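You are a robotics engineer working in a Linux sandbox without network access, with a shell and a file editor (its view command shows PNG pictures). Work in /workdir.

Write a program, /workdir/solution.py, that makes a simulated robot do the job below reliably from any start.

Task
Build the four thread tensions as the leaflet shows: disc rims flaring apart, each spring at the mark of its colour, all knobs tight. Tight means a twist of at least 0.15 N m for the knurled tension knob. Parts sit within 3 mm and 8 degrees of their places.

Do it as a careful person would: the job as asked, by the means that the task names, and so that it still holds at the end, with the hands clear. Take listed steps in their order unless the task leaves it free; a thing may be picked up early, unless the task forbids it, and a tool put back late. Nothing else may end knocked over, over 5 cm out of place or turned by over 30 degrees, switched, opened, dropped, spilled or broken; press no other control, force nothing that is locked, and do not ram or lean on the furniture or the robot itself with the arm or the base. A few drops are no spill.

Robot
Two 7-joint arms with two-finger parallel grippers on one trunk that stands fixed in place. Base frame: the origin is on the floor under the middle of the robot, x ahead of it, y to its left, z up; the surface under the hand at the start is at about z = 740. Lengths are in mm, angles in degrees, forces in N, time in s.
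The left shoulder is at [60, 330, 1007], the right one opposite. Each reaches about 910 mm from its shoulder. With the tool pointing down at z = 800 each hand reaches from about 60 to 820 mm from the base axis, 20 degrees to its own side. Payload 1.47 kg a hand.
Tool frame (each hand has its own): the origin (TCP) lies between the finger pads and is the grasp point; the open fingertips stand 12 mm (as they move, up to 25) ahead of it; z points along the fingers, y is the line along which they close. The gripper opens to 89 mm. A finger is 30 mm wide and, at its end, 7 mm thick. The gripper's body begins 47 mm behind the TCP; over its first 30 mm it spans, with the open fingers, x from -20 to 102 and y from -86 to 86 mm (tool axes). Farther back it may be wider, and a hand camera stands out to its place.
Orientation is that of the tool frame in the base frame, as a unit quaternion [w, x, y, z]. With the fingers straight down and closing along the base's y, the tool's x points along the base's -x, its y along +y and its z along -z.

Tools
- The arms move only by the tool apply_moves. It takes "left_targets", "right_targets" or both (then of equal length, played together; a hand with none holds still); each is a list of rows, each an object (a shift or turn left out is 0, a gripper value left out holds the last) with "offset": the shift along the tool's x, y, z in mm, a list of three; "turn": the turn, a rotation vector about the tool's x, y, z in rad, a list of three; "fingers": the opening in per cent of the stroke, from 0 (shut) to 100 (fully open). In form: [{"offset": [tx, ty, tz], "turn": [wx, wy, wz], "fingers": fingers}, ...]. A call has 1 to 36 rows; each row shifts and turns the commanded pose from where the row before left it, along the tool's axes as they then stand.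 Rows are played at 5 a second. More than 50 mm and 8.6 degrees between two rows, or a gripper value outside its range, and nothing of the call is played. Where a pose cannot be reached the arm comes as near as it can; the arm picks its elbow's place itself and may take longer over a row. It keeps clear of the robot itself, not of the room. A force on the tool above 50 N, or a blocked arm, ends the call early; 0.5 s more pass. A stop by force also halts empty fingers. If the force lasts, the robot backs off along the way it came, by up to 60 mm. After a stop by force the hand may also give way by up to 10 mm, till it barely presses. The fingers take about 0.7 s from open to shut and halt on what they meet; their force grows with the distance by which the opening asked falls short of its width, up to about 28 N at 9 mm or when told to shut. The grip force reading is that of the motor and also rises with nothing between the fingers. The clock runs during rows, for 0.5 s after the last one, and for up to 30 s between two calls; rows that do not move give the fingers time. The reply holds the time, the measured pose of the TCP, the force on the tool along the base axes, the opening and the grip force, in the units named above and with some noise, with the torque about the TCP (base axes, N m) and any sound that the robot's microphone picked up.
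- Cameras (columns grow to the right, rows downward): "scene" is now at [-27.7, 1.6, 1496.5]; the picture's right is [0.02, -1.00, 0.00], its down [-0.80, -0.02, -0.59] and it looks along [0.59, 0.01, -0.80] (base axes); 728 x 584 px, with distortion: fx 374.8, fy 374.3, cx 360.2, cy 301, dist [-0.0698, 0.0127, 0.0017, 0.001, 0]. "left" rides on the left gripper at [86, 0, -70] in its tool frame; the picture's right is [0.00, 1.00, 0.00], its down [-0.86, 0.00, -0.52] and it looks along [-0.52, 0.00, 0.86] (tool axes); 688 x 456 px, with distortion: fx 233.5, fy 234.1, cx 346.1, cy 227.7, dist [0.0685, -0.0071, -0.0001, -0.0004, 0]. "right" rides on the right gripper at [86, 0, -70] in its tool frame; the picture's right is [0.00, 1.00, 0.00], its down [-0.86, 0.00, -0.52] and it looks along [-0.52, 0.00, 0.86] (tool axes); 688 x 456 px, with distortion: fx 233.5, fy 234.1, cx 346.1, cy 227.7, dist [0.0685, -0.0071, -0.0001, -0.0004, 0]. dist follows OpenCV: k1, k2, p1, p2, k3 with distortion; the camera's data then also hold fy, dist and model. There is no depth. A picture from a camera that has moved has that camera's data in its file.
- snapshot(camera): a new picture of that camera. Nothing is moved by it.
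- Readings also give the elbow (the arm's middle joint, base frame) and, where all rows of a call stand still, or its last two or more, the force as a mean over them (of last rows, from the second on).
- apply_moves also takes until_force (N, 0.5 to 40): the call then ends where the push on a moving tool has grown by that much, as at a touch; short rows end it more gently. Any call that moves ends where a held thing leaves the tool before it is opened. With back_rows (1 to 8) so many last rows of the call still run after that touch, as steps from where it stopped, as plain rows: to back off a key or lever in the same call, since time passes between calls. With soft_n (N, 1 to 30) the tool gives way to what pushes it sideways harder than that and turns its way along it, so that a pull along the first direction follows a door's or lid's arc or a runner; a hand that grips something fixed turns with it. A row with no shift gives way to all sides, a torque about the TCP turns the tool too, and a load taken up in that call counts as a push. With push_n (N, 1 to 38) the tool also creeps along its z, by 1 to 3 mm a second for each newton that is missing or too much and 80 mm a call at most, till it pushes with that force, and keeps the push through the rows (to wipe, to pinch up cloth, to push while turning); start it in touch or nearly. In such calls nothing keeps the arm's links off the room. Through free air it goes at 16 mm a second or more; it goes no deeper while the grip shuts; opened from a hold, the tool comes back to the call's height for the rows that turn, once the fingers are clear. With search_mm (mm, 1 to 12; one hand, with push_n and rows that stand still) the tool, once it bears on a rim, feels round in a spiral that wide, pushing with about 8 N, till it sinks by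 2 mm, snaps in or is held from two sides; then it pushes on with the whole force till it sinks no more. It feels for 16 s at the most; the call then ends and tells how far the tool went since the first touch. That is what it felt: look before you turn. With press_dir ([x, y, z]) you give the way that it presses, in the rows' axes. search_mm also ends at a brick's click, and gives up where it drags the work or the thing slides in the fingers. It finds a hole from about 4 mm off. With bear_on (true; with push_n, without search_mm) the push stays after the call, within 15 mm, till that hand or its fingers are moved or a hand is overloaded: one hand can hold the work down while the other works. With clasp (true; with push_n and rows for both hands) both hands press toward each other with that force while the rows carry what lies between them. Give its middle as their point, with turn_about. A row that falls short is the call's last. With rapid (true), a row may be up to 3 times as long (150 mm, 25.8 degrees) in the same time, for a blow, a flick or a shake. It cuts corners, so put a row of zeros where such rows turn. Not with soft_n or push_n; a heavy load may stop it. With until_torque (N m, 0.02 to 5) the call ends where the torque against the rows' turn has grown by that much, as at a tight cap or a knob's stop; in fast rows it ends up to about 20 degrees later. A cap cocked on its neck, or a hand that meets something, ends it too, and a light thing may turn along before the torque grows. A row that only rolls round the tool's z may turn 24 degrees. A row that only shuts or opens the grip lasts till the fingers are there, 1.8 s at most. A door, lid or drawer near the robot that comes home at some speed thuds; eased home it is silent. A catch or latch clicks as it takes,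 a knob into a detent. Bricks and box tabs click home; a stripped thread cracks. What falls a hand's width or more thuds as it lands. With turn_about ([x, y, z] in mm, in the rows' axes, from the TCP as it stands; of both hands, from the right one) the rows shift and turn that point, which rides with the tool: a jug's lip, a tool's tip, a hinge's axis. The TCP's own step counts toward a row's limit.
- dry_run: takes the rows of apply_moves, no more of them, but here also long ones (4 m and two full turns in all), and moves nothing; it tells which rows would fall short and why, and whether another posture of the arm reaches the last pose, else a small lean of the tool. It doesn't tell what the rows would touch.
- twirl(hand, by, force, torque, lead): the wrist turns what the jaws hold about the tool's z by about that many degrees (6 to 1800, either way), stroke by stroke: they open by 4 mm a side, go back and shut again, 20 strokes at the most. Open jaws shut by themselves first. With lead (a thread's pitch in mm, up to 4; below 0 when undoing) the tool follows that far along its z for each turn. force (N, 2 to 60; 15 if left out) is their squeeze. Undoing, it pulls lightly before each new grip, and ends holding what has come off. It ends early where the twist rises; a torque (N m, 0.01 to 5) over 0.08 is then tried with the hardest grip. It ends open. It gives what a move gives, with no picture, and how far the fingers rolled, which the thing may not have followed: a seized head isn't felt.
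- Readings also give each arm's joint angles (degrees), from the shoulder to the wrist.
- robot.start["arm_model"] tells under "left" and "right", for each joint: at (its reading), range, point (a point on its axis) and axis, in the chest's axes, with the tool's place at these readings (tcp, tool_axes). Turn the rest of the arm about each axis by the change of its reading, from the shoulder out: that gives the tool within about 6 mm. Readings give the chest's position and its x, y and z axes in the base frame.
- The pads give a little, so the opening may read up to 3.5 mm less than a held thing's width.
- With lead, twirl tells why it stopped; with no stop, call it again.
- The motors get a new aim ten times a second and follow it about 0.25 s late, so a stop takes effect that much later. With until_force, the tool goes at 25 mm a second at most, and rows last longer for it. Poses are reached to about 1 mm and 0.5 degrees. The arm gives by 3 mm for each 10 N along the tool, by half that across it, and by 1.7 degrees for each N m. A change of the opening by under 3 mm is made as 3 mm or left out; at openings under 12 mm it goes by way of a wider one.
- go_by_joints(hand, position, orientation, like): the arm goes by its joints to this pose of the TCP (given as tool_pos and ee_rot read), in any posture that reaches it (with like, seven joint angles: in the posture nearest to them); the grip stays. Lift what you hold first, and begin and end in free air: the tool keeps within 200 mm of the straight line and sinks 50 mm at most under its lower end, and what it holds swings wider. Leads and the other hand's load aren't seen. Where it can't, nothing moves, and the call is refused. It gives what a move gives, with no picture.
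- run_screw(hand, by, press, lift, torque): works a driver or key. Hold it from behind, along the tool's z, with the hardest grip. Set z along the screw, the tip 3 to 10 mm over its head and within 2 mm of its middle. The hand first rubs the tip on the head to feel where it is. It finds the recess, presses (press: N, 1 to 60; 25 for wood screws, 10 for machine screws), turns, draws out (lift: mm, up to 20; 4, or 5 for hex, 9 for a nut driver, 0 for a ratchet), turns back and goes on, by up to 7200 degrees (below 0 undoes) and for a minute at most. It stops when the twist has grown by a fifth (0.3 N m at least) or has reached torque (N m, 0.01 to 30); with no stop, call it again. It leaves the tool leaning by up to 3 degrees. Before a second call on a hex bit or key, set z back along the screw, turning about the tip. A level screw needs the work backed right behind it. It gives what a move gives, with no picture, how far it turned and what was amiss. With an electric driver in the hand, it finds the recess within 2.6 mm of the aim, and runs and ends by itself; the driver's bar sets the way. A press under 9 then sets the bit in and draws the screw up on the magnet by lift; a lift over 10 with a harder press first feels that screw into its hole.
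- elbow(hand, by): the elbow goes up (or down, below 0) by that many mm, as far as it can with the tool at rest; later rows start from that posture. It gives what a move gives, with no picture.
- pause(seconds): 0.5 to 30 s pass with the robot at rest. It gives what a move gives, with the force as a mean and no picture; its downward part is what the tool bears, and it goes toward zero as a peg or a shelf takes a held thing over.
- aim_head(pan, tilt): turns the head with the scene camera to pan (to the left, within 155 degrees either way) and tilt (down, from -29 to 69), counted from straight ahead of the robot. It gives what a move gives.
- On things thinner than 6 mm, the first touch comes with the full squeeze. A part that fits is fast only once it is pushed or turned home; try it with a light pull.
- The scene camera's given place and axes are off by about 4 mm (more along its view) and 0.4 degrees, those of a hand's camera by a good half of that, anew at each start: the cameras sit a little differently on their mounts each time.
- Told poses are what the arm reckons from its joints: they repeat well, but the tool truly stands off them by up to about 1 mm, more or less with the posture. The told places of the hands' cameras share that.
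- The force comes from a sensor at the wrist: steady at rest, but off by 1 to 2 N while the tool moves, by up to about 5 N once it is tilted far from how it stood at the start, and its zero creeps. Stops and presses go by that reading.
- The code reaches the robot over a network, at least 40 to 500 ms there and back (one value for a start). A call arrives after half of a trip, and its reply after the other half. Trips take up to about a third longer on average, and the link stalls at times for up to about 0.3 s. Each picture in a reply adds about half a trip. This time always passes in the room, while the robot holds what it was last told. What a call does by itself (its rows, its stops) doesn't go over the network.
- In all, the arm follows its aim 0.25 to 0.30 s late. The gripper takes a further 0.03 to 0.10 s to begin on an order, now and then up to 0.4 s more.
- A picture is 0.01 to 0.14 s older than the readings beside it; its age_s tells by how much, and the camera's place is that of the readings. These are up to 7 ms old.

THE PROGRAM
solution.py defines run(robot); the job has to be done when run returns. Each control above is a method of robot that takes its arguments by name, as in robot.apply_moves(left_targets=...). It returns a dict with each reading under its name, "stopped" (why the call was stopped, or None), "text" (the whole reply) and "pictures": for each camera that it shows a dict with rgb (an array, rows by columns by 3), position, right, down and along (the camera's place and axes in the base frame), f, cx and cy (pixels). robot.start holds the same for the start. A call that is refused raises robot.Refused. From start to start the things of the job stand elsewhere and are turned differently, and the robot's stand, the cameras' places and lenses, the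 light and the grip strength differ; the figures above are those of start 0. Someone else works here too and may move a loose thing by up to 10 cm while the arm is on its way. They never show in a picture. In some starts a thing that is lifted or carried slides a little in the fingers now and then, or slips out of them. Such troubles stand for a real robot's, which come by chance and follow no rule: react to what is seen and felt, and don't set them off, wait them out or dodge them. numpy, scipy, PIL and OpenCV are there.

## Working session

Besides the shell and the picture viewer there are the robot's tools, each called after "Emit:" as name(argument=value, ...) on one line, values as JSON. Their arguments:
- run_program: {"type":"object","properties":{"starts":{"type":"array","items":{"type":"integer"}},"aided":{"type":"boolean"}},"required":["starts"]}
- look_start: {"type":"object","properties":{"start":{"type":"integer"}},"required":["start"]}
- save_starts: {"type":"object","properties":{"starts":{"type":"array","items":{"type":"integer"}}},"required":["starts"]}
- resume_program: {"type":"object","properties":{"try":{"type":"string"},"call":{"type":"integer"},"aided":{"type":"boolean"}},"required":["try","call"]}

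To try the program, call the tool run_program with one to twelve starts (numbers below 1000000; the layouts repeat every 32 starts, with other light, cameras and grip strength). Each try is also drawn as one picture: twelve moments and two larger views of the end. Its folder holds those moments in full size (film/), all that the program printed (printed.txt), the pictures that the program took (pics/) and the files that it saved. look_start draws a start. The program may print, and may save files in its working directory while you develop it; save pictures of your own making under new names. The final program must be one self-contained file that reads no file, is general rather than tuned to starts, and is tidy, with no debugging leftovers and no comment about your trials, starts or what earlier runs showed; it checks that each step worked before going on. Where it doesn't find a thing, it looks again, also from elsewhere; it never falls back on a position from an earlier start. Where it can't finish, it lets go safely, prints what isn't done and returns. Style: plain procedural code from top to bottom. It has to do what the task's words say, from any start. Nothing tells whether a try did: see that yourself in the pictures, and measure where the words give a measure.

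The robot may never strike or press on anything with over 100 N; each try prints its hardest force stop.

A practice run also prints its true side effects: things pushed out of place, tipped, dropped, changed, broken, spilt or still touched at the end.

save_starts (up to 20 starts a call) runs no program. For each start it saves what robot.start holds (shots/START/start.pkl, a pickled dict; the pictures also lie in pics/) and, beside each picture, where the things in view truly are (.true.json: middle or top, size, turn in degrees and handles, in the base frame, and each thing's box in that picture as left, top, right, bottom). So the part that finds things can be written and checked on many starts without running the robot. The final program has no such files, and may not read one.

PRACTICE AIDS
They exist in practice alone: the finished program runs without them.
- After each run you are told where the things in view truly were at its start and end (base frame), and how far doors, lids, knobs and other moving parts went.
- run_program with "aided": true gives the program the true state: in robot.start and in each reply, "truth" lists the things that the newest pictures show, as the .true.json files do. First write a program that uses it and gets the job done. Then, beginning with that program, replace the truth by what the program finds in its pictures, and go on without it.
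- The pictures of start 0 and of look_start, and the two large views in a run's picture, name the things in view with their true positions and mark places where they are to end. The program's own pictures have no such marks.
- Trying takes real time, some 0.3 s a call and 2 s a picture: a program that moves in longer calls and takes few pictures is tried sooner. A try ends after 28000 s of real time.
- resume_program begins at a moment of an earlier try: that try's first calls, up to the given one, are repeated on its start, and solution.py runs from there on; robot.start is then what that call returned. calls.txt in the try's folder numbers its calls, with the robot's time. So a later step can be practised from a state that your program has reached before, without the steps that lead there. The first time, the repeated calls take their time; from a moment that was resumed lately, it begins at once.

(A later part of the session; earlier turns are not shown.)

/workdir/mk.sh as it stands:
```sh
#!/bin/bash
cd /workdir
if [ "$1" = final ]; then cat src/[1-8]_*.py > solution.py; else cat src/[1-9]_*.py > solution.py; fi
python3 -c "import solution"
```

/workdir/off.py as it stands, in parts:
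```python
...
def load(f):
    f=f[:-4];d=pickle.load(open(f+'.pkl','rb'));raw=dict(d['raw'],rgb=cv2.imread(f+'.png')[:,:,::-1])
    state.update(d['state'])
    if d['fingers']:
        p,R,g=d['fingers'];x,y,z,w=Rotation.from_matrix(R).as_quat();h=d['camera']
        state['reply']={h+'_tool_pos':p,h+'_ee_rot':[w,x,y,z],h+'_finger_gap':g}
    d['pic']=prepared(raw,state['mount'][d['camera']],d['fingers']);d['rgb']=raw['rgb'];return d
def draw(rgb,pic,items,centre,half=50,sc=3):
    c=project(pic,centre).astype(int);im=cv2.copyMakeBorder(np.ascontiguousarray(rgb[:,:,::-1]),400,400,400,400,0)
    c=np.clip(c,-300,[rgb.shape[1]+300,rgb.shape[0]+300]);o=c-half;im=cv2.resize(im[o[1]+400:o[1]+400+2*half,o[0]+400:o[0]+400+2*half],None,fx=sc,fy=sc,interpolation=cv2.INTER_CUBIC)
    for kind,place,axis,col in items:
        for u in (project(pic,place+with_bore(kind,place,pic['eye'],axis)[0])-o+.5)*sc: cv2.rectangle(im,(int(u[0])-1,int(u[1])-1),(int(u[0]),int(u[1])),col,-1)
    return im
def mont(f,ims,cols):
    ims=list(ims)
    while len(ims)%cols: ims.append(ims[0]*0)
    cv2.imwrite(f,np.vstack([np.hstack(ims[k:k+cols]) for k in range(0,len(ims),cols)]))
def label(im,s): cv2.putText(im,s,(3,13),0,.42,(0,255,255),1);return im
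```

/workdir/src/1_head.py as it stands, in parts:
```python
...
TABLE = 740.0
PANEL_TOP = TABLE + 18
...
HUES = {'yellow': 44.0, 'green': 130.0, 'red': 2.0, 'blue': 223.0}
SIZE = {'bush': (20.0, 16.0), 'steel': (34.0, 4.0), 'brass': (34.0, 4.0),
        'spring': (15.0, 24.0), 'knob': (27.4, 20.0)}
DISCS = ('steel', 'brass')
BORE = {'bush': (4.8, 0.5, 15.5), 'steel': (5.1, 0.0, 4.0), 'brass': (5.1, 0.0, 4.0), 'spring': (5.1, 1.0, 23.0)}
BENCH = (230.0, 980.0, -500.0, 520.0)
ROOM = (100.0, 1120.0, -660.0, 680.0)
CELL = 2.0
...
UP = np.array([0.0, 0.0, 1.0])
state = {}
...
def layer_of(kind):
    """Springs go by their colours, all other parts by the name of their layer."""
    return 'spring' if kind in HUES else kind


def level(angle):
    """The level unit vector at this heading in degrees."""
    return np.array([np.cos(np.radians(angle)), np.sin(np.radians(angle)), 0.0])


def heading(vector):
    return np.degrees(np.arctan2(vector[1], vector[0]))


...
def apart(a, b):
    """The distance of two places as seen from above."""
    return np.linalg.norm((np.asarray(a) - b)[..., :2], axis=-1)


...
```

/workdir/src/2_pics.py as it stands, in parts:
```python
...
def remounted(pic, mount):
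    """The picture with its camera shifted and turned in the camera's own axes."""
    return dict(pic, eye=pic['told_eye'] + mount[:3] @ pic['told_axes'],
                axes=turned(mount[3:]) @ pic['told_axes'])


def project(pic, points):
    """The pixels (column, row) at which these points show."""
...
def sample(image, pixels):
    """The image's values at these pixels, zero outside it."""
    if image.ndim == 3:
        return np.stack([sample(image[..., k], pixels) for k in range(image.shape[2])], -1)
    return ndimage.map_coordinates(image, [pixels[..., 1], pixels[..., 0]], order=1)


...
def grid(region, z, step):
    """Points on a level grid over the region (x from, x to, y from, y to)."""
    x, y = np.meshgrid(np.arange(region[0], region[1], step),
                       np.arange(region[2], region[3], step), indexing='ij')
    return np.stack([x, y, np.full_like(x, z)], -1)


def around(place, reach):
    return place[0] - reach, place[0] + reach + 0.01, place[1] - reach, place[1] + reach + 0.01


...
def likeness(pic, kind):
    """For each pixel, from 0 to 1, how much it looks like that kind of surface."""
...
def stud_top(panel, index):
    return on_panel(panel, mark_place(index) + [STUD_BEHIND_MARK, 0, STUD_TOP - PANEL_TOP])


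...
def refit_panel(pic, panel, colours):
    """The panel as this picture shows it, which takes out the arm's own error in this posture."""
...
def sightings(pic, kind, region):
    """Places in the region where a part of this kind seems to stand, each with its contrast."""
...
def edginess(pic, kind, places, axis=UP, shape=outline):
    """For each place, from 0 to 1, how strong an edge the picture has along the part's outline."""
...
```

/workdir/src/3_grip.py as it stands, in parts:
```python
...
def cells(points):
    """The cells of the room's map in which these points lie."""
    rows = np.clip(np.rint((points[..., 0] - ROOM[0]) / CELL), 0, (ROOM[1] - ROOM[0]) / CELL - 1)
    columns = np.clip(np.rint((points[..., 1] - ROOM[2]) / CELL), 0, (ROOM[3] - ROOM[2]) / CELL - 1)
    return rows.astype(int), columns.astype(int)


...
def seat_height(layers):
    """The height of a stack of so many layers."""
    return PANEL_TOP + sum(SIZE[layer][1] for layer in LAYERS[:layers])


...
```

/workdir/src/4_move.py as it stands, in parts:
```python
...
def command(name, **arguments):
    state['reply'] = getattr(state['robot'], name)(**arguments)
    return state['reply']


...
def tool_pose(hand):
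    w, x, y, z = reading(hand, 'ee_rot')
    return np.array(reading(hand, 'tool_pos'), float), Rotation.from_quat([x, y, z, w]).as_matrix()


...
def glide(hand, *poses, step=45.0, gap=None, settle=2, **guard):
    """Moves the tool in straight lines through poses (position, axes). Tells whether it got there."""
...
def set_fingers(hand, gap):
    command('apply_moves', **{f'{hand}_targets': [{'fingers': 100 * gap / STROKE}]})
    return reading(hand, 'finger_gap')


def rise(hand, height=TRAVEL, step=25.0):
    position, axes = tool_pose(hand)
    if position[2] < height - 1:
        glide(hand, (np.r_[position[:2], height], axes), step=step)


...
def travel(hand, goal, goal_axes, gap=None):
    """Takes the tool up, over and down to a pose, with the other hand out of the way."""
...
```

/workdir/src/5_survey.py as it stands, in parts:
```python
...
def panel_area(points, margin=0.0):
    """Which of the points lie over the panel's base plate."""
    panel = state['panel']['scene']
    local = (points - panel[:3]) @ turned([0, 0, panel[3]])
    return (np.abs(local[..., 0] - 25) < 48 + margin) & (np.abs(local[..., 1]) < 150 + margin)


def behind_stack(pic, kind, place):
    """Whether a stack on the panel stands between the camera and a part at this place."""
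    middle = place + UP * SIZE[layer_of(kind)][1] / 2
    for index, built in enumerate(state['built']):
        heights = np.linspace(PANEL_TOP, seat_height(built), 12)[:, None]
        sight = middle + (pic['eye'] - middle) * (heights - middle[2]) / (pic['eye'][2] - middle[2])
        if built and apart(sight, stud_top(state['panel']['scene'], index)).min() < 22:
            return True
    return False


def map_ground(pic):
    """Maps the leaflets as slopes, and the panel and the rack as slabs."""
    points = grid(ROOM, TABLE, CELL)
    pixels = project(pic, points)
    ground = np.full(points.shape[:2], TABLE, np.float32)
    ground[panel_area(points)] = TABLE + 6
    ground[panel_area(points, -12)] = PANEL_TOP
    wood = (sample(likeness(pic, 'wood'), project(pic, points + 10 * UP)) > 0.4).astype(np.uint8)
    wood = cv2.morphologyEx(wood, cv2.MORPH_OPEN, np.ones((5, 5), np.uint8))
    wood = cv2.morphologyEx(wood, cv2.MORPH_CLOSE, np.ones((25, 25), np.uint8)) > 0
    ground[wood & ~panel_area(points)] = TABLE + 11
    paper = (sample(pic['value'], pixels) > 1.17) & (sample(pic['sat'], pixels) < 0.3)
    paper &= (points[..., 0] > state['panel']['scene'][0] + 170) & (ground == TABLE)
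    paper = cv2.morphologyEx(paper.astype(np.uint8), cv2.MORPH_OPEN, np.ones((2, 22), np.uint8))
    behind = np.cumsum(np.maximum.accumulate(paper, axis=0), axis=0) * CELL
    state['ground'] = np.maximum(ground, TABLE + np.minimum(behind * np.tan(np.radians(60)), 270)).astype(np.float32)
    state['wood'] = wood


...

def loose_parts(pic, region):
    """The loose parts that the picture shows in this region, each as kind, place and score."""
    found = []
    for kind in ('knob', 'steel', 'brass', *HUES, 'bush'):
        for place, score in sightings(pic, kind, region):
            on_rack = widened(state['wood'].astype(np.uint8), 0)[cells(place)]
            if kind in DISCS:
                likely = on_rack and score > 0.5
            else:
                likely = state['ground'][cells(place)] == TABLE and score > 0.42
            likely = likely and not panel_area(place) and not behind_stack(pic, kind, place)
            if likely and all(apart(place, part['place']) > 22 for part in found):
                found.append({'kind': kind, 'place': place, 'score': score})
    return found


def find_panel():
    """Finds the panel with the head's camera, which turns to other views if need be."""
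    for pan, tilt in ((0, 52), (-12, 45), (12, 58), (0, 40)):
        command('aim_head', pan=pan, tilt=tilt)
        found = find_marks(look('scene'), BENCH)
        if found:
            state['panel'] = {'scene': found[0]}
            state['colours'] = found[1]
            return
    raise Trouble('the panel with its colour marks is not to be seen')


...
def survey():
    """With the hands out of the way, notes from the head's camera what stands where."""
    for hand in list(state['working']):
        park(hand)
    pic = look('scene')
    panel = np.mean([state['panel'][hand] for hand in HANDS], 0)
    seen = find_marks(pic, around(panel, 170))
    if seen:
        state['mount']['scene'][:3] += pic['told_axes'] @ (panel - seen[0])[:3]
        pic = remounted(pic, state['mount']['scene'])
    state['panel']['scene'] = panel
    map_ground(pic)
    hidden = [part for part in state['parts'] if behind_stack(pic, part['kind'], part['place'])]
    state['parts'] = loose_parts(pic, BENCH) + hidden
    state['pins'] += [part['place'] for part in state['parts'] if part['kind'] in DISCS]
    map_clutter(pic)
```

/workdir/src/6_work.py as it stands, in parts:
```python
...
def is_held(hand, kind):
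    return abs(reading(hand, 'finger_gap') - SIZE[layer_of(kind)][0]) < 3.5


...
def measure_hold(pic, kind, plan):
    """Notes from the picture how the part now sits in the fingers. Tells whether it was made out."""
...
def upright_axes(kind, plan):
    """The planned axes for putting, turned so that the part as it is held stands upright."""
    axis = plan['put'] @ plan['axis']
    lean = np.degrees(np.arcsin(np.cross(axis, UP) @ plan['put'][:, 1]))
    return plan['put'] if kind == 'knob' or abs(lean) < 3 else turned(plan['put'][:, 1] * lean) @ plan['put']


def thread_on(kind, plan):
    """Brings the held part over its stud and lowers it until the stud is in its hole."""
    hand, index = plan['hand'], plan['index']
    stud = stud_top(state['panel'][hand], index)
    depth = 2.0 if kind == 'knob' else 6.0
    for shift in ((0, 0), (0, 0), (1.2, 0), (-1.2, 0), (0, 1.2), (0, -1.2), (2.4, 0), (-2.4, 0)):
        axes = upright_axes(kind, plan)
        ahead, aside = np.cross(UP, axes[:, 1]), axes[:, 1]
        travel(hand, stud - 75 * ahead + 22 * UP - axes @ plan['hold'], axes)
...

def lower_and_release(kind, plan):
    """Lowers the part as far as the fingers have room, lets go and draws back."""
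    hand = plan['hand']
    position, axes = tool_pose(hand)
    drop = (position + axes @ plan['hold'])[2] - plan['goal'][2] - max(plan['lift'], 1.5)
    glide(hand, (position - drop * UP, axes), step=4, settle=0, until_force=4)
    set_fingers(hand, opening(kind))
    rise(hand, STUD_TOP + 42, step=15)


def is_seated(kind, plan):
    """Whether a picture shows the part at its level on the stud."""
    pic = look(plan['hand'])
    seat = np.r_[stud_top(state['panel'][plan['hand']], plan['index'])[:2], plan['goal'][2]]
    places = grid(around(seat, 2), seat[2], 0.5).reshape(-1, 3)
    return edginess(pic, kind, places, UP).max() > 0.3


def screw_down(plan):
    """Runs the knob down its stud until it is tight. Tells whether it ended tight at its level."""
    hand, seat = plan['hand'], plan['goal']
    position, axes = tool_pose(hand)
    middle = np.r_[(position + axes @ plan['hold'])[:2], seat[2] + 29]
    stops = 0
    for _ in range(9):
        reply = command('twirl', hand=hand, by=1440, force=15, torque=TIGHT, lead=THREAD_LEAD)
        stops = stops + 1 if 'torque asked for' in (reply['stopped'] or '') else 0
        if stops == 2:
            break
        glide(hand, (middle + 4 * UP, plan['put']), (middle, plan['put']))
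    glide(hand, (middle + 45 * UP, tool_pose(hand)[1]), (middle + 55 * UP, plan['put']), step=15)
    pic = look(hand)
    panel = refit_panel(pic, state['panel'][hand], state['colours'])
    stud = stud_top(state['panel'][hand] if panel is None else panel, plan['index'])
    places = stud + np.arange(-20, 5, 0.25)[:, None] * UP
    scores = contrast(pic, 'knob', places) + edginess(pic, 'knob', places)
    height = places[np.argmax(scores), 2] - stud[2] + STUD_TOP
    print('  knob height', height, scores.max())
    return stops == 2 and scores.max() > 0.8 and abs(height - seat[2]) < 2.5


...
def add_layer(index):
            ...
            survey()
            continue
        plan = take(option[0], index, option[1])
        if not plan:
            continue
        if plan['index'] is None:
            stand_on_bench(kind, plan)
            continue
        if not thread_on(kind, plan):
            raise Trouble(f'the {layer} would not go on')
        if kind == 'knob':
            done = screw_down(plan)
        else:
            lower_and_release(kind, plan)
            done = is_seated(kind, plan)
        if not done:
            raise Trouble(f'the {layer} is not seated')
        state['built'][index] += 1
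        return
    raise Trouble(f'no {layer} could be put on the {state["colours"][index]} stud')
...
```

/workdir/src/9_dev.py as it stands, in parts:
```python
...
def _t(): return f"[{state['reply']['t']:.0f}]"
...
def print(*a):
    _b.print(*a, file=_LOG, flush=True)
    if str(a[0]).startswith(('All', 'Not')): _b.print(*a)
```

```bash
cd /workdir && sed -i "s/'bush': (4.8, 0.5, 15.5)/'bush': (4.75, 0.5, 15.5)/; s/'spring': (5.1, 1.0, 23.0)/'spring': (5.4, 1.0, 23.0)/" src/1_head.py && python3 t4.py runs/012_start0 runs/012_start2 | grep -v knob; cat > t7.py <<'E'
exec(open('off.py').read())
ims=[]
for f in sys.argv[1:]:
    d=load(f);pic=d['pic'];loc=d['loc']
    kind=loc['kind'];plan=loc['plan'];pl=np.r_[stud_top(state['panel'][plan['hand']],plan['index'])[:2],plan['goal'][2]]
    ims.append(label(draw(d['rgb'],pic,[],pl,half=45,sc=3),f.split('/')[-1][:4]+f" {kind} t{plan['tilt']}"))
mont('v/m1.png',ims,6)
E
python3 t7.py runs/012_start0/p*is_seated*.png runs/012_start2/p*is_seated*.png
```

```text
t0  30 brass  r t34 close 0.94 0.61 hold 0.67 d [ 0.3 -0.8] lean  2.6 e [ 1.3  0.6] 1
t0  61 brass  l t12 close 0.82 0.72 hold 0.54 d [-1.0 -0.3] lean -1.1 e [-0.9 -0.5] 1
t0  69 brass  r t24 close 0.97 0.50 hold 0.55 d [ 0.6  0.2] lean -5.6 e [ 1.6  0.1] 0
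t0  84 brass  r t34 close 0.93 0.57 hold 0.66 d [ 0.4  0.5] lean -0.7 e [ 0.5  1.0] 0
t2  26 brass  l t34 close 0.79 0.57 hold 0.65 d [ 0.1 -0.0] lean  6.9 e [-0.1  0.3] 1
t0  20 bush   l t24 close 0.69 0.58 hold 0.61 d [-0.4 -0.7] lean -0.4 e [ 0.6 -0.9] 0
t0  39 bush   r t24 close 0.85 0.59 hold 0.50 d [-0.5  0.2] lean  0.1 e [ 0.4 -0.6] 0
t0  42 bush   r t24 close 0.56 0.54 hold 0.51 d [ 0.1  0.2] lean  0.5 e [ 0.2 -0.5] 0
t0  45 bush   r t34 close 0.87 0.58 hold 0.53 d [ 0.2  0.2] lean -0.0 e [ 0.5 -0.4] 0
t2  20 bush   l t24 close 0.71 0.53 hold 0.58 d [-0.0 -0.9] lean  1.4 e [-0.6 -0.7] 0
t2  37 bush   l t12 close 0.87 0.60 hold 0.48 d [-0.6 -0.5] lean  2.7 e [ 0.2 -0.3] 0
t2  43 bush   l t12 close 0.93 0.60 hold 0.46 d [-0.3 -0.9] lean  2.3 e [-0.0 -0.3] 0
t2  49 bush   l t24 close 0.95 0.58 hold 0.61 d [ 0.2 -0.5] lean  1.1 e [-0.0  0.1] 0
t0  33 yellow l t24 close 1.00 0.50 hold 0.54 d [ 0.1 -0.0] lean  0.0 e [-0.2 -0.8] 0
t0  87 green  l t24 close 0.99 0.40 hold 0.56 d [-1.9 -0.2] lean  0.6 e [-1.5 -0.5] 0
t0  91 red    l t24 close 1.00 0.48 hold 0.55 d [-0.7  0.0] lean  0.7 e [ 0.0  0.6] 0
t0  94 blue   l t24 close 0.97 0.43 hold 0.57 d [-0.9  0.6] lean  0.6 e [-0.4 -0.2] 0
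t2  30 yellow l t24 close 0.99 0.43 hold 0.54 d [-0.8  0.4] lean  1.6 e [-0.3  0.2] 0
t0  24 steel  l t24 close 0.83 0.63 hold 0.49 d [-0.2  0.2] lean -1.7 e [-0.3  0.3] 0
t0  51 steel  r t24 close 0.84 0.63 hold 0.49 d [-0.2  0.3] lean  0.3 e [-0.1 -0.1] 0
t0  54 steel  r t24 close 0.85 0.66 hold 0.51 d [-0.6  0.9] lean  0.8 e [-0.7 -0.3] 1
t0  57 steel  r t24 close 0.87 0.62 hold 0.50 d [-0.5 -0.4] lean  0.4 e [-0.4 -0.2] 0
t2  23 steel  l t24 close 0.88 0.52 hold 0.47 d [-0.5  0.5] lean  2.0 e [ 0.3 -0.1] 1
t2  53 steel  r t24 close 0.81 0.49 hold 0.42 d [ 0.3  0.4] lean  1.3 e [ 0.9 -0.6] 0
t2  56 steel  r t24 close 0.81 0.50 hold 0.45 d [-0.1  0.4] lean  0.1 e [ 0.6 -0.6] 1
t2  59 steel  r t24 close 0.81 0.51 hold 0.47 d [ 0.1  0.5] lean -0.8 e [ 0.5 -0.2] 0
```

View /workdir/v/m1.png

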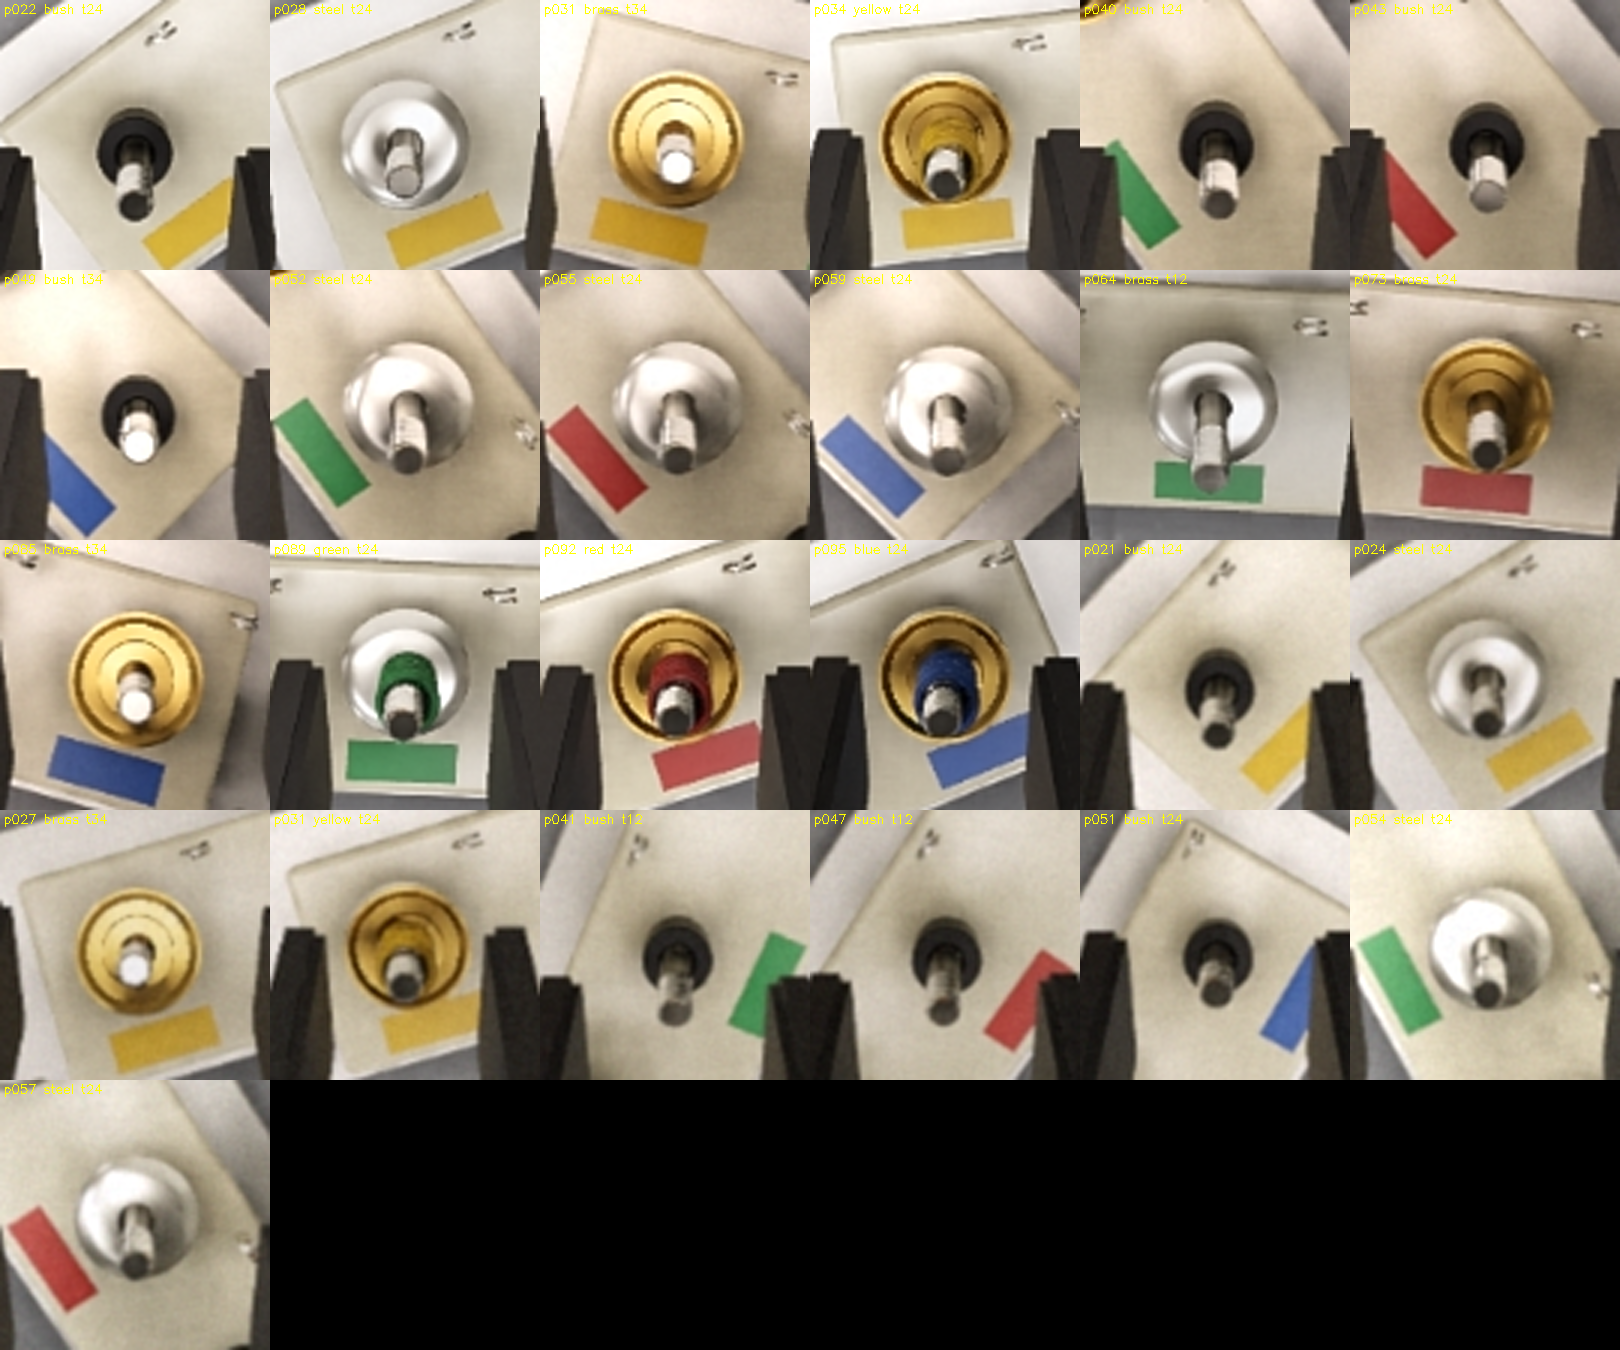

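```bash
cd /workdir && cat > t8.py <<'E'
exec(open('off.py').read())
def facing(pic,seat,radius,heights):
    h=heading(pic['eye']-seat)
    return project(pic,np.array([seat+radius*level(h+a)+z*UP for a in range(-60,61,15) for z in heights]))
for f in sorted(glob.glob('runs/012_start[02]/p*is_seated*.png'),key=lambda f:f.split('_')[-1]):
    d=load(f);pic=d['pic'];loc=d['loc'];kind=loc['kind'];plan=loc['plan']
    st=stud_top(state['panel'][plan['hand']],plan['index']);S=lambda k:np.r_[st[:2],seat_height(k)]
    col=state['colours'][plan['index']]
    fl=facing(pic,S(3),7,(10,14,18,22))
    e=lambda k,n,sh:edginess(pic,k,grid(around(S(n),2),S(n)[2],.5).reshape(-1,3),UP,sh).max()
    print(f[9:20],f"{kind:6s} bush {sample(likeness(pic,'bush'),facing(pic,S(0),8,(16,))).mean():.2f} steel {sample(likeness(pic,'steel'),facing(pic,S(1),8.5,(2,))).mean():.2f} e {e('steel',1,outline):.2f} brass {sample(likeness(pic,'brass'),facing(pic,S(2),13,(3,))).mean():.2f} {col} {sample(likeness(pic,col),fl).mean():.2f} sat {sample(pic['sat'],fl).mean():.2f} rel {sample(pic['sat'],fl).mean()-sample(pic['sat'],facing(pic,S(2),13,(3,))).mean():.2f} e {e(col,3,outline):.2f} {e(col,3,with_bore):.2f}")
E
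python3 t8.py
```

```text
start0/p095 blue   bush 0.00 steel 0.00 e 0.67 brass 1.00 blue 0.86 sat 0.53 rel -0.10 e 0.59 0.52
start2/p027 brass  bush 0.00 steel 0.58 e 0.57 brass 0.40 yellow 0.28 sat 0.29 rel -0.03 e 0.41 0.42
start0/p073 brass  bush 0.00 steel 0.00 e 0.58 brass 1.00 red 0.00 sat 0.73 rel 0.10 e 0.41 0.42
start0/p031 brass  bush 0.00 steel 0.98 e 0.61 brass 0.13 yellow 0.53 sat 0.39 rel 0.14 e 0.46 0.47
start0/p085 brass  bush 0.00 steel 0.44 e 0.62 brass 0.66 blue 0.00 sat 0.41 rel 0.01 e 0.52 0.51
start0/p064 brass  bush 0.00 steel 1.00 e 0.57 brass 0.00 green 0.00 sat 0.11 rel 0.03 e 0.40 0.42
start2/p051 bush   bush 1.00 steel 0.03 e 0.16 brass 0.02 blue 0.00 sat 0.20 rel 0.03 e 0.42 0.35
start2/p047 bush   bush 1.00 steel 0.00 e 0.22 brass 0.14 red 0.00 sat 0.24 rel 0.01 e 0.30 0.31
start2/p041 bush   bush 1.00 steel 0.00 e 0.21 brass 0.20 green 0.00 sat 0.24 rel -0.01 e 0.29 0.29
start2/p021 bush   bush 1.00 steel 0.01 e 0.21 brass 0.05 yellow 0.07 sat 0.22 rel 0.01 e 0.34 0.33
start0/p040 bush   bush 1.00 steel 0.00 e 0.21 brass 0.12 green 0.00 sat 0.27 rel 0.04 e 0.28 0.30
start0/p049 bush   bush 1.00 steel 0.04 e 0.11 brass 0.00 blue 0.00 sat 0.18 rel 0.04 e 0.51 0.43
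start0/p022 bush   bush 0.99 steel 0.10 e 0.23 brass 0.03 yellow 0.03 sat 0.22 rel 0.02 e 0.31 0.34
start0/p043 bush   bush 1.00 steel 0.00 e 0.18 brass 0.11 red 0.00 sat 0.24 rel 0.01 e 0.28 0.33
start0/p089 green  bush 0.00 steel 1.00 e 0.53 brass 0.00 green 0.95 sat 0.43 rel 0.35 e 0.70 0.60
start0/p092 red    bush 0.00 steel 0.00 e 0.64 brass 0.93 red 0.96 sat 0.72 rel 0.09 e 0.58 0.52
start2/p024 steel  bush 0.00 steel 1.00 e 0.47 brass 0.00 yellow 0.14 sat 0.20 rel 0.11 e 0.50 0.47
start2/p057 steel  bush 0.00 steel 1.00 e 0.42 brass 0.00 red 0.00 sat 0.18 rel 0.12 e 0.45 0.38
start2/p054 steel  bush 0.00 steel 1.00 e 0.42 brass 0.00 green 0.00 sat 0.16 rel 0.10 e 0.43 0.37
start0/p055 steel  bush 0.00 steel 1.00 e 0.48 brass 0.00 red 0.00 sat 0.14 rel 0.08 e 0.42 0.39
start0/p028 steel  bush 0.00 steel 1.00 e 0.50 brass 0.00 yellow 0.00 sat 0.06 rel -0.04 e 0.43 0.45
start0/p052 steel  bush 0.00 steel 1.00 e 0.47 brass 0.00 green 0.00 sat 0.17 rel 0.11 e 0.43 0.37
start0/p059 steel  bush 0.00 steel 1.00 e 0.52 brass 0.00 blue 0.00 sat 0.14 rel 0.06 e 0.38 0.37
start2/p031 yellow bush 0.00 steel 0.00 e 0.60 brass 1.00 yellow 1.00 sat 0.80 rel 0.16 e 0.47 0.49
start0/p034 yellow bush 0.00 steel 0.00 e 0.58 brass 0.97 yellow 1.00 sat 0.78 rel 0.03 e 0.47 0.46
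```

```bash
cd /workdir && python3 - <<'E'
s=open('src/6_work.py').read()
a=s.index('def thread_on'); b=s.index('def lower_and_release')
s=s[:a]+'''def feel_for_stud(kind, plan, touch, axes):
    """Lowers the part from just over its stud until it bears. Gives how far that is past the stud's top."""
    hand = plan['hand']
    glide(hand, (touch + 22 * UP, axes), step=25)
    if glide(hand, (touch + 10 * UP, axes), step=6, until_force=3):
        glide(hand, (touch + 4 * UP, axes), step=3, until_force=2.5)
    position, axes = tool_pose(hand)
    if is_held(hand, kind):
        glide(hand, (np.r_[position[:2], touch[2] - 13], axes), step=0.8, settle=1, until_force=2.5)
    if is_held(hand, kind) and kind == 'knob':
        command('apply_moves', **{f'{hand}_targets': [{'offset': [0, 0, 0]}] * 3}, push_n=6, search_mm=3)
    return touch[2] - tool_pose(hand)[0][2]


def thread_on(kind, plan):
    """Brings the held part over its stud and lowers it until the stud is in its hole."""
    hand, index = plan['hand'], plan['index']
    stud = stud_top(state['panel'][hand], index)
    for shift in ((0, 0), (0, 0), (1.2, 0), (-1.2, 0), (0, 1.2), (0, -1.2), (2.4, 0), (-2.4, 0)):
        axes = upright_axes(kind, plan)
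        ahead, aside = np.cross(UP, axes[:, 1]), axes[:, 1]
        travel(hand, stud - 75 * ahead + 22 * UP - axes @ plan['hold'], axes)
        if not is_held(hand, kind):
            return False
        pic = look(hand)
        measure_hold(pic, kind, plan)
        panel = refit_panel(pic, state['panel'][hand], state['colours'])
        stud = stud if panel is None else stud_top(panel, index)
        axes = upright_axes(kind, plan)
        touch = stud + shift[0] * ahead + shift[1] * aside - axes @ plan['hold']
        depth = feel_for_stud(kind, plan, touch, axes)
        if not is_held(hand, kind):
            return False
        if depth > 11 or (kind == 'knob' and (depth > 2.3 or 'sank' in (state['reply']['stopped'] or ''))):
            return True
        if depth < -1.5:
            plan['hold'] = plan['hold'] + (depth + 1) * axes[2]
        rise(hand, touch[2] + 22)
    return False


'''+s[b:]
a=s.index('def is_seated'); b=s.index('def screw_down')
s=s[:a]+'''def is_seated(kind, plan):
    """Whether a picture shows the part at its level on the stud, where the layer under it would show else."""
    pic = look(plan['hand'])
    seat = np.r_[stud_top(state['panel'][plan['hand']], plan['index'])[:2], plan['goal'][2]]
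    radii, heights, least = {'bush': ([8], [16], 0.6), 'steel': ([8.5], [3], 0.6), 'brass': ([7, 10, 13, 16], [3], 0.2),
                             'spring': ([7], [10, 14, 18, 22], 0.6)}[layer_of(kind)]
    facing = heading(pic['eye'] - seat)
    points = [seat + radius * level(facing + angle) + height * UP
              for radius, height, angle in itertools.product(radii, heights, range(-60, 61, 15))]
    return sample(likeness(pic, kind), project(pic, np.array(points))).mean() > least


'''+s[b:]
s=s.replace("""        if not thread_on(kind, plan):
            raise""","""        if not thread_on(kind, plan):
            look(plan['hand'])
            survey()
            raise""")
open('src/6_work.py','w').write(s)

s=open('src/5_survey.py').read()
a=s.index('def behind_stack'); b=s.index('def map_ground')
s=s[:a]+'''def is_behind(pic, place, top, foot, radius):
    """Whether a column with this top, foot height and radius stands between the camera and the place."""
    heights = np.linspace(foot, top[2], 12)[:, None]
    sight = place + (pic['eye'] - place) * (heights - place[2]) / (pic['eye'][2] - place[2])
    return apart(sight, top).min() < radius


def is_hidden(pic, part, discs=()):
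    """Whether a stack on the panel or one of these discs stands between the camera and the part."""
    middle = part['place'] + UP * SIZE[layer_of(part['kind'])][1] / 2
    stacks = [np.r_[stud_top(state['panel']['scene'], index)[:2], seat_height(built)]
              for index, built in enumerate(state['built']) if built]
    return (any(is_behind(pic, middle, top, PANEL_TOP, 22) for top in stacks)
            or any(is_behind(pic, middle, disc['place'] + 4 * UP, disc['place'][2], 22) for disc in discs))


'''+s[b:]
a=s.index('def loose_parts'); b=s.index('def find_panel')
s=s[:a]+'''def loose_parts(pic, region):
    """The loose parts that the picture shows in this region, each as kind, place and score."""
    found = []
    for kind in ('knob', 'brass', 'steel', *HUES, 'bush'):
        for place, score in sightings(pic, kind, region):
            part = {'kind': kind, 'place': place, 'score': score}
            discs = [other for other in found if other['kind'] in DISCS]
            if kind in DISCS:
                likely = state['wood'][cells(place)] and score > 0.5 and all(apart(place, d['place']) > 45 for d in discs)
            else:
                likely = state['ground'][cells(place)] == TABLE and score > 0.42
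            likely = likely and not panel_area(place) and not is_hidden(pic, part, discs)
            if likely and all(apart(place, other['place']) > 22 for other in found):
                found.append(part)
    return found


'''+s[b:]
s=s.replace("behind_stack(pic, part['kind'], part['place'])","is_hidden(pic, part)")
s=s.replace("""    state['pins'] += [part['place'] for part in state['parts'] if part['kind'] in DISCS]
""","""    state['pins'] = state['pins'] or [part['place'] for part in state['parts'] if part['kind'] in DISCS]
""")
s=s.replace("pic['told_axes'] @ (panel - seen[0])[:3]","pic['told_axes'] @ np.r_[(panel - seen[0])[:2], 0]")
s=s.replace("""    paper = (sample(pic['value'], pixels) > 1.17) & (sample(pic['sat'], pixels) < 0.3)
""","""    value = sample(pic['value'], pixels)
    paper = (value > 1.17) & (value > 1.12 * np.roll(value, 8, axis=0)) & (sample(pic['sat'], pixels) < 0.3)
""")
open('src/5_survey.py','w').write(s)
E
cat > t9.py <<'E'
exec(open('off.py').read())
ims=[]
for f in sys.argv[1:]:
    d=load(f);state['working']=set();state['parts']=[];state['pins']=[]
    look=lambda c:d['pic']
    survey();pic=remounted(d['pic'],state['mount']['scene'])
    pts=grid(ROOM,TABLE,CELL);px=project(pic,pts).astype(np.float32)
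    im=cv2.remap(np.ascontiguousarray(d['rgb'][:,:,::-1]),px[...,0],px[...,1],1)
    g=state['ground'];e=(g!=cv2.erode(g,np.ones((3,3))))&(cv2.erode(g,np.ones((3,3)))<TABLE+12);im[e]=(255,0,255)
    c=state['clutter'];im[c!=cv2.erode(c,np.ones((3,3)))]=(0,0,255)
    im=np.ascontiguousarray(im[::-1,::-1])
    for p in state['parts']:
        r,c=cells(p['place']);r,c=im.shape[0]-1-int(r),im.shape[1]-1-int(c);cv2.circle(im,(c,r),7,(0,255,0),1);cv2.putText(im,p['kind'][:3]+f"{p['score']*10:.0f}",(c-12,r-9),0,.3,(0,255,255),1)
    from collections import Counter
    print(f,dict(Counter(p['kind'] for p in state['parts'])))
    ims.append(im[70:450,60:600])
mont('v/m1.png',ims,3)
E
python3 t9.py runs/012_start*/p*survey*.png 2>&1 | head -20
```

```text
runs/012_start0/p018_survey_scene.png {'knob': 4, 'brass': 4, 'steel': 4, 'yellow': 4, 'green': 1, 'red': 1, 'blue': 3, 'bush': 6}
runs/012_start0/p065_survey_scene.png {'knob': 3, 'brass': 2, 'yellow': 4, 'green': 1, 'red': 1, 'blue': 3, 'bush': 2}
runs/012_start0/p066_survey_scene.png {'knob': 3, 'brass': 2, 'yellow': 4, 'green': 1, 'red': 1, 'blue': 3, 'bush': 2}
runs/012_start0/p067_survey_scene.png {'knob': 3, 'brass': 2, 'yellow': 4, 'green': 1, 'red': 1, 'blue': 3, 'bush': 2}
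runs/012_start0/p074_survey_scene.png {'knob': 3, 'brass': 1, 'yellow': 4, 'green': 1, 'red': 1, 'blue': 3, 'bush': 2}
runs/012_start0/p075_survey_scene.png {'knob': 3, 'brass': 1, 'yellow': 4, 'green': 1, 'red': 1, 'blue': 3, 'bush': 2}
runs/012_start0/p076_survey_scene.png {'knob': 3, 'brass': 1, 'yellow': 4, 'green': 1, 'red': 1, 'blue': 3, 'bush': 2}
runs/012_start0/p077_survey_scene.png {'knob': 3, 'brass': 1, 'yellow': 4, 'green': 1, 'red': 1, 'blue': 3, 'bush': 2}
runs/012_start0/p078_survey_scene.png {'knob': 3, 'brass': 1, 'yellow': 4, 'green': 1, 'red': 1, 'blue': 3, 'bush': 2}
runs/012_start0/p079_survey_scene.png {'knob': 3, 'brass': 1, 'yellow': 4, 'green': 1, 'red': 1, 'blue': 3, 'bush': 2}
runs/012_start0/p080_survey_scene.png {'knob': 3, 'brass': 1, 'yellow': 4, 'green': 1, 'red': 1, 'blue': 3, 'bush': 2}
runs/012_start0/p081_survey_scene.png {'knob': 3, 'brass': 1, 'yellow': 4, 'green': 1, 'red': 1, 'blue': 3, 'bush': 2}
runs/012_start0/p082_survey_scene.png {'knob': 3, 'brass': 1, 'yellow': 4, 'green': 1, 'red': 1, 'blue': 3, 'bush': 2}
runs/012_start1/p018_survey_scene.png {'knob': 4, 'brass': 4, 'steel': 4, 'yellow': 4, 'green': 1, 'red': 1, 'blue': 6, 'bush': 8}
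runs/012_start2/p018_survey_scene.png {'knob': 4, 'brass': 4, 'steel': 4, 'yellow': 4, 'green': 1, 'red': 1, 'blue': 6, 'bush': 7}
```

View /workdir/v/m1.png

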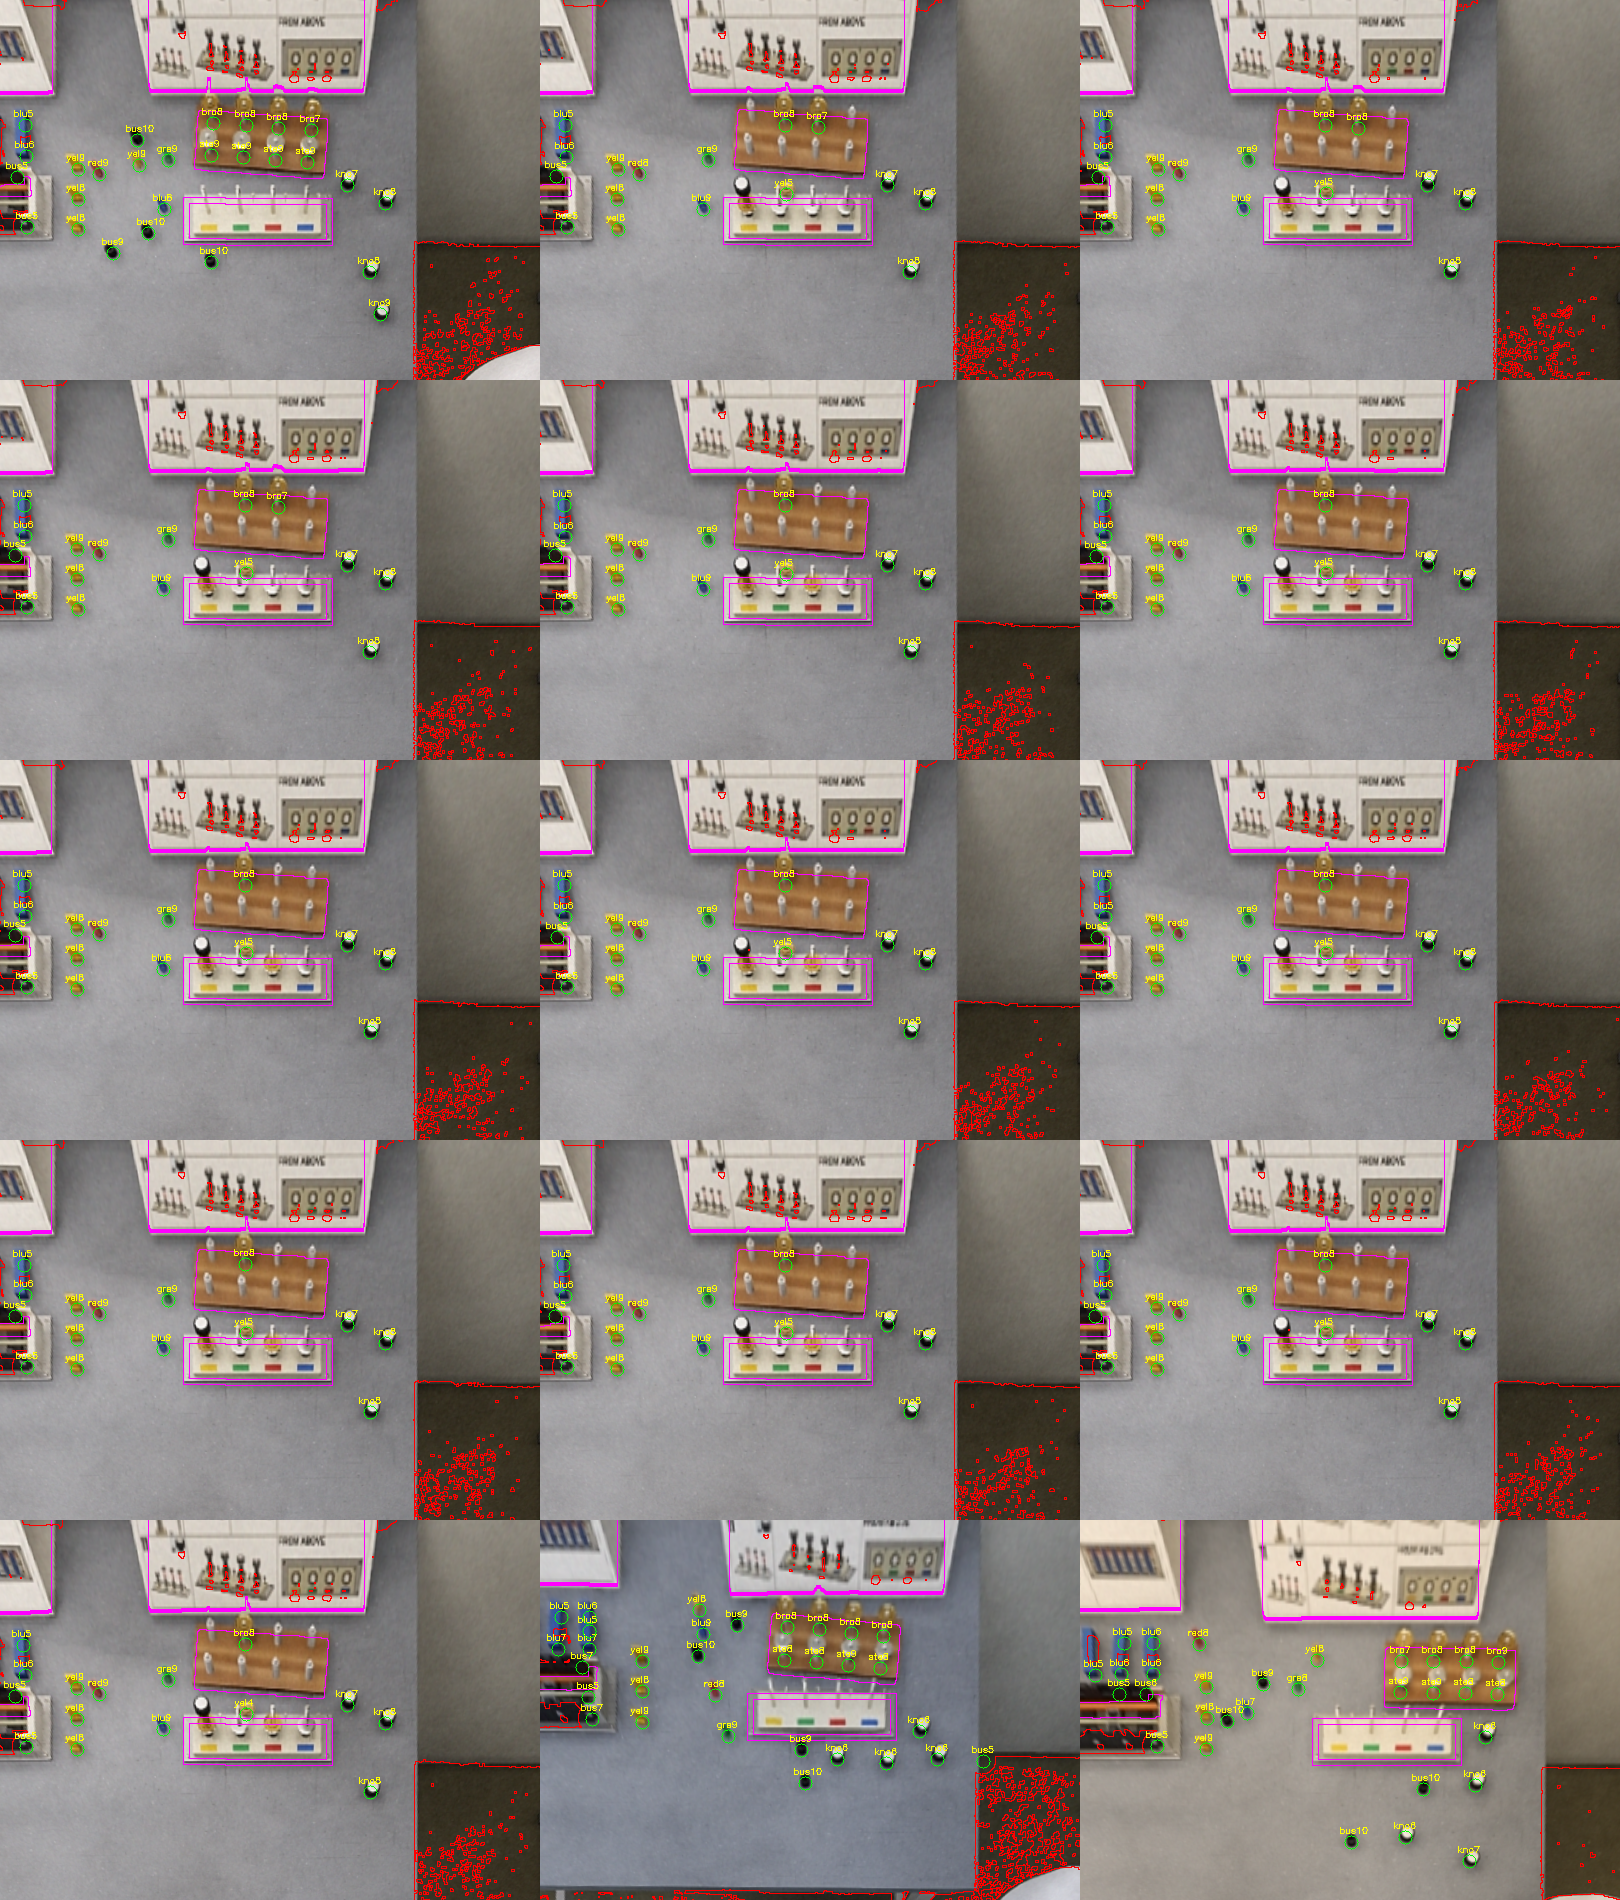

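```bash
cd /workdir && cat >> src/9_dev.py <<'E'
_add = add_layer
def add_layer(index):
    try:
        _add(index)
    except Trouble as e:
        print('Not done', _t(), index, state['built'][index], e)
        state['built'][index] += 1
        for h in list(state['working']):
            set_fingers(h, 60); rise(h)
E
./mk.sh
```

```text
(no output)
```

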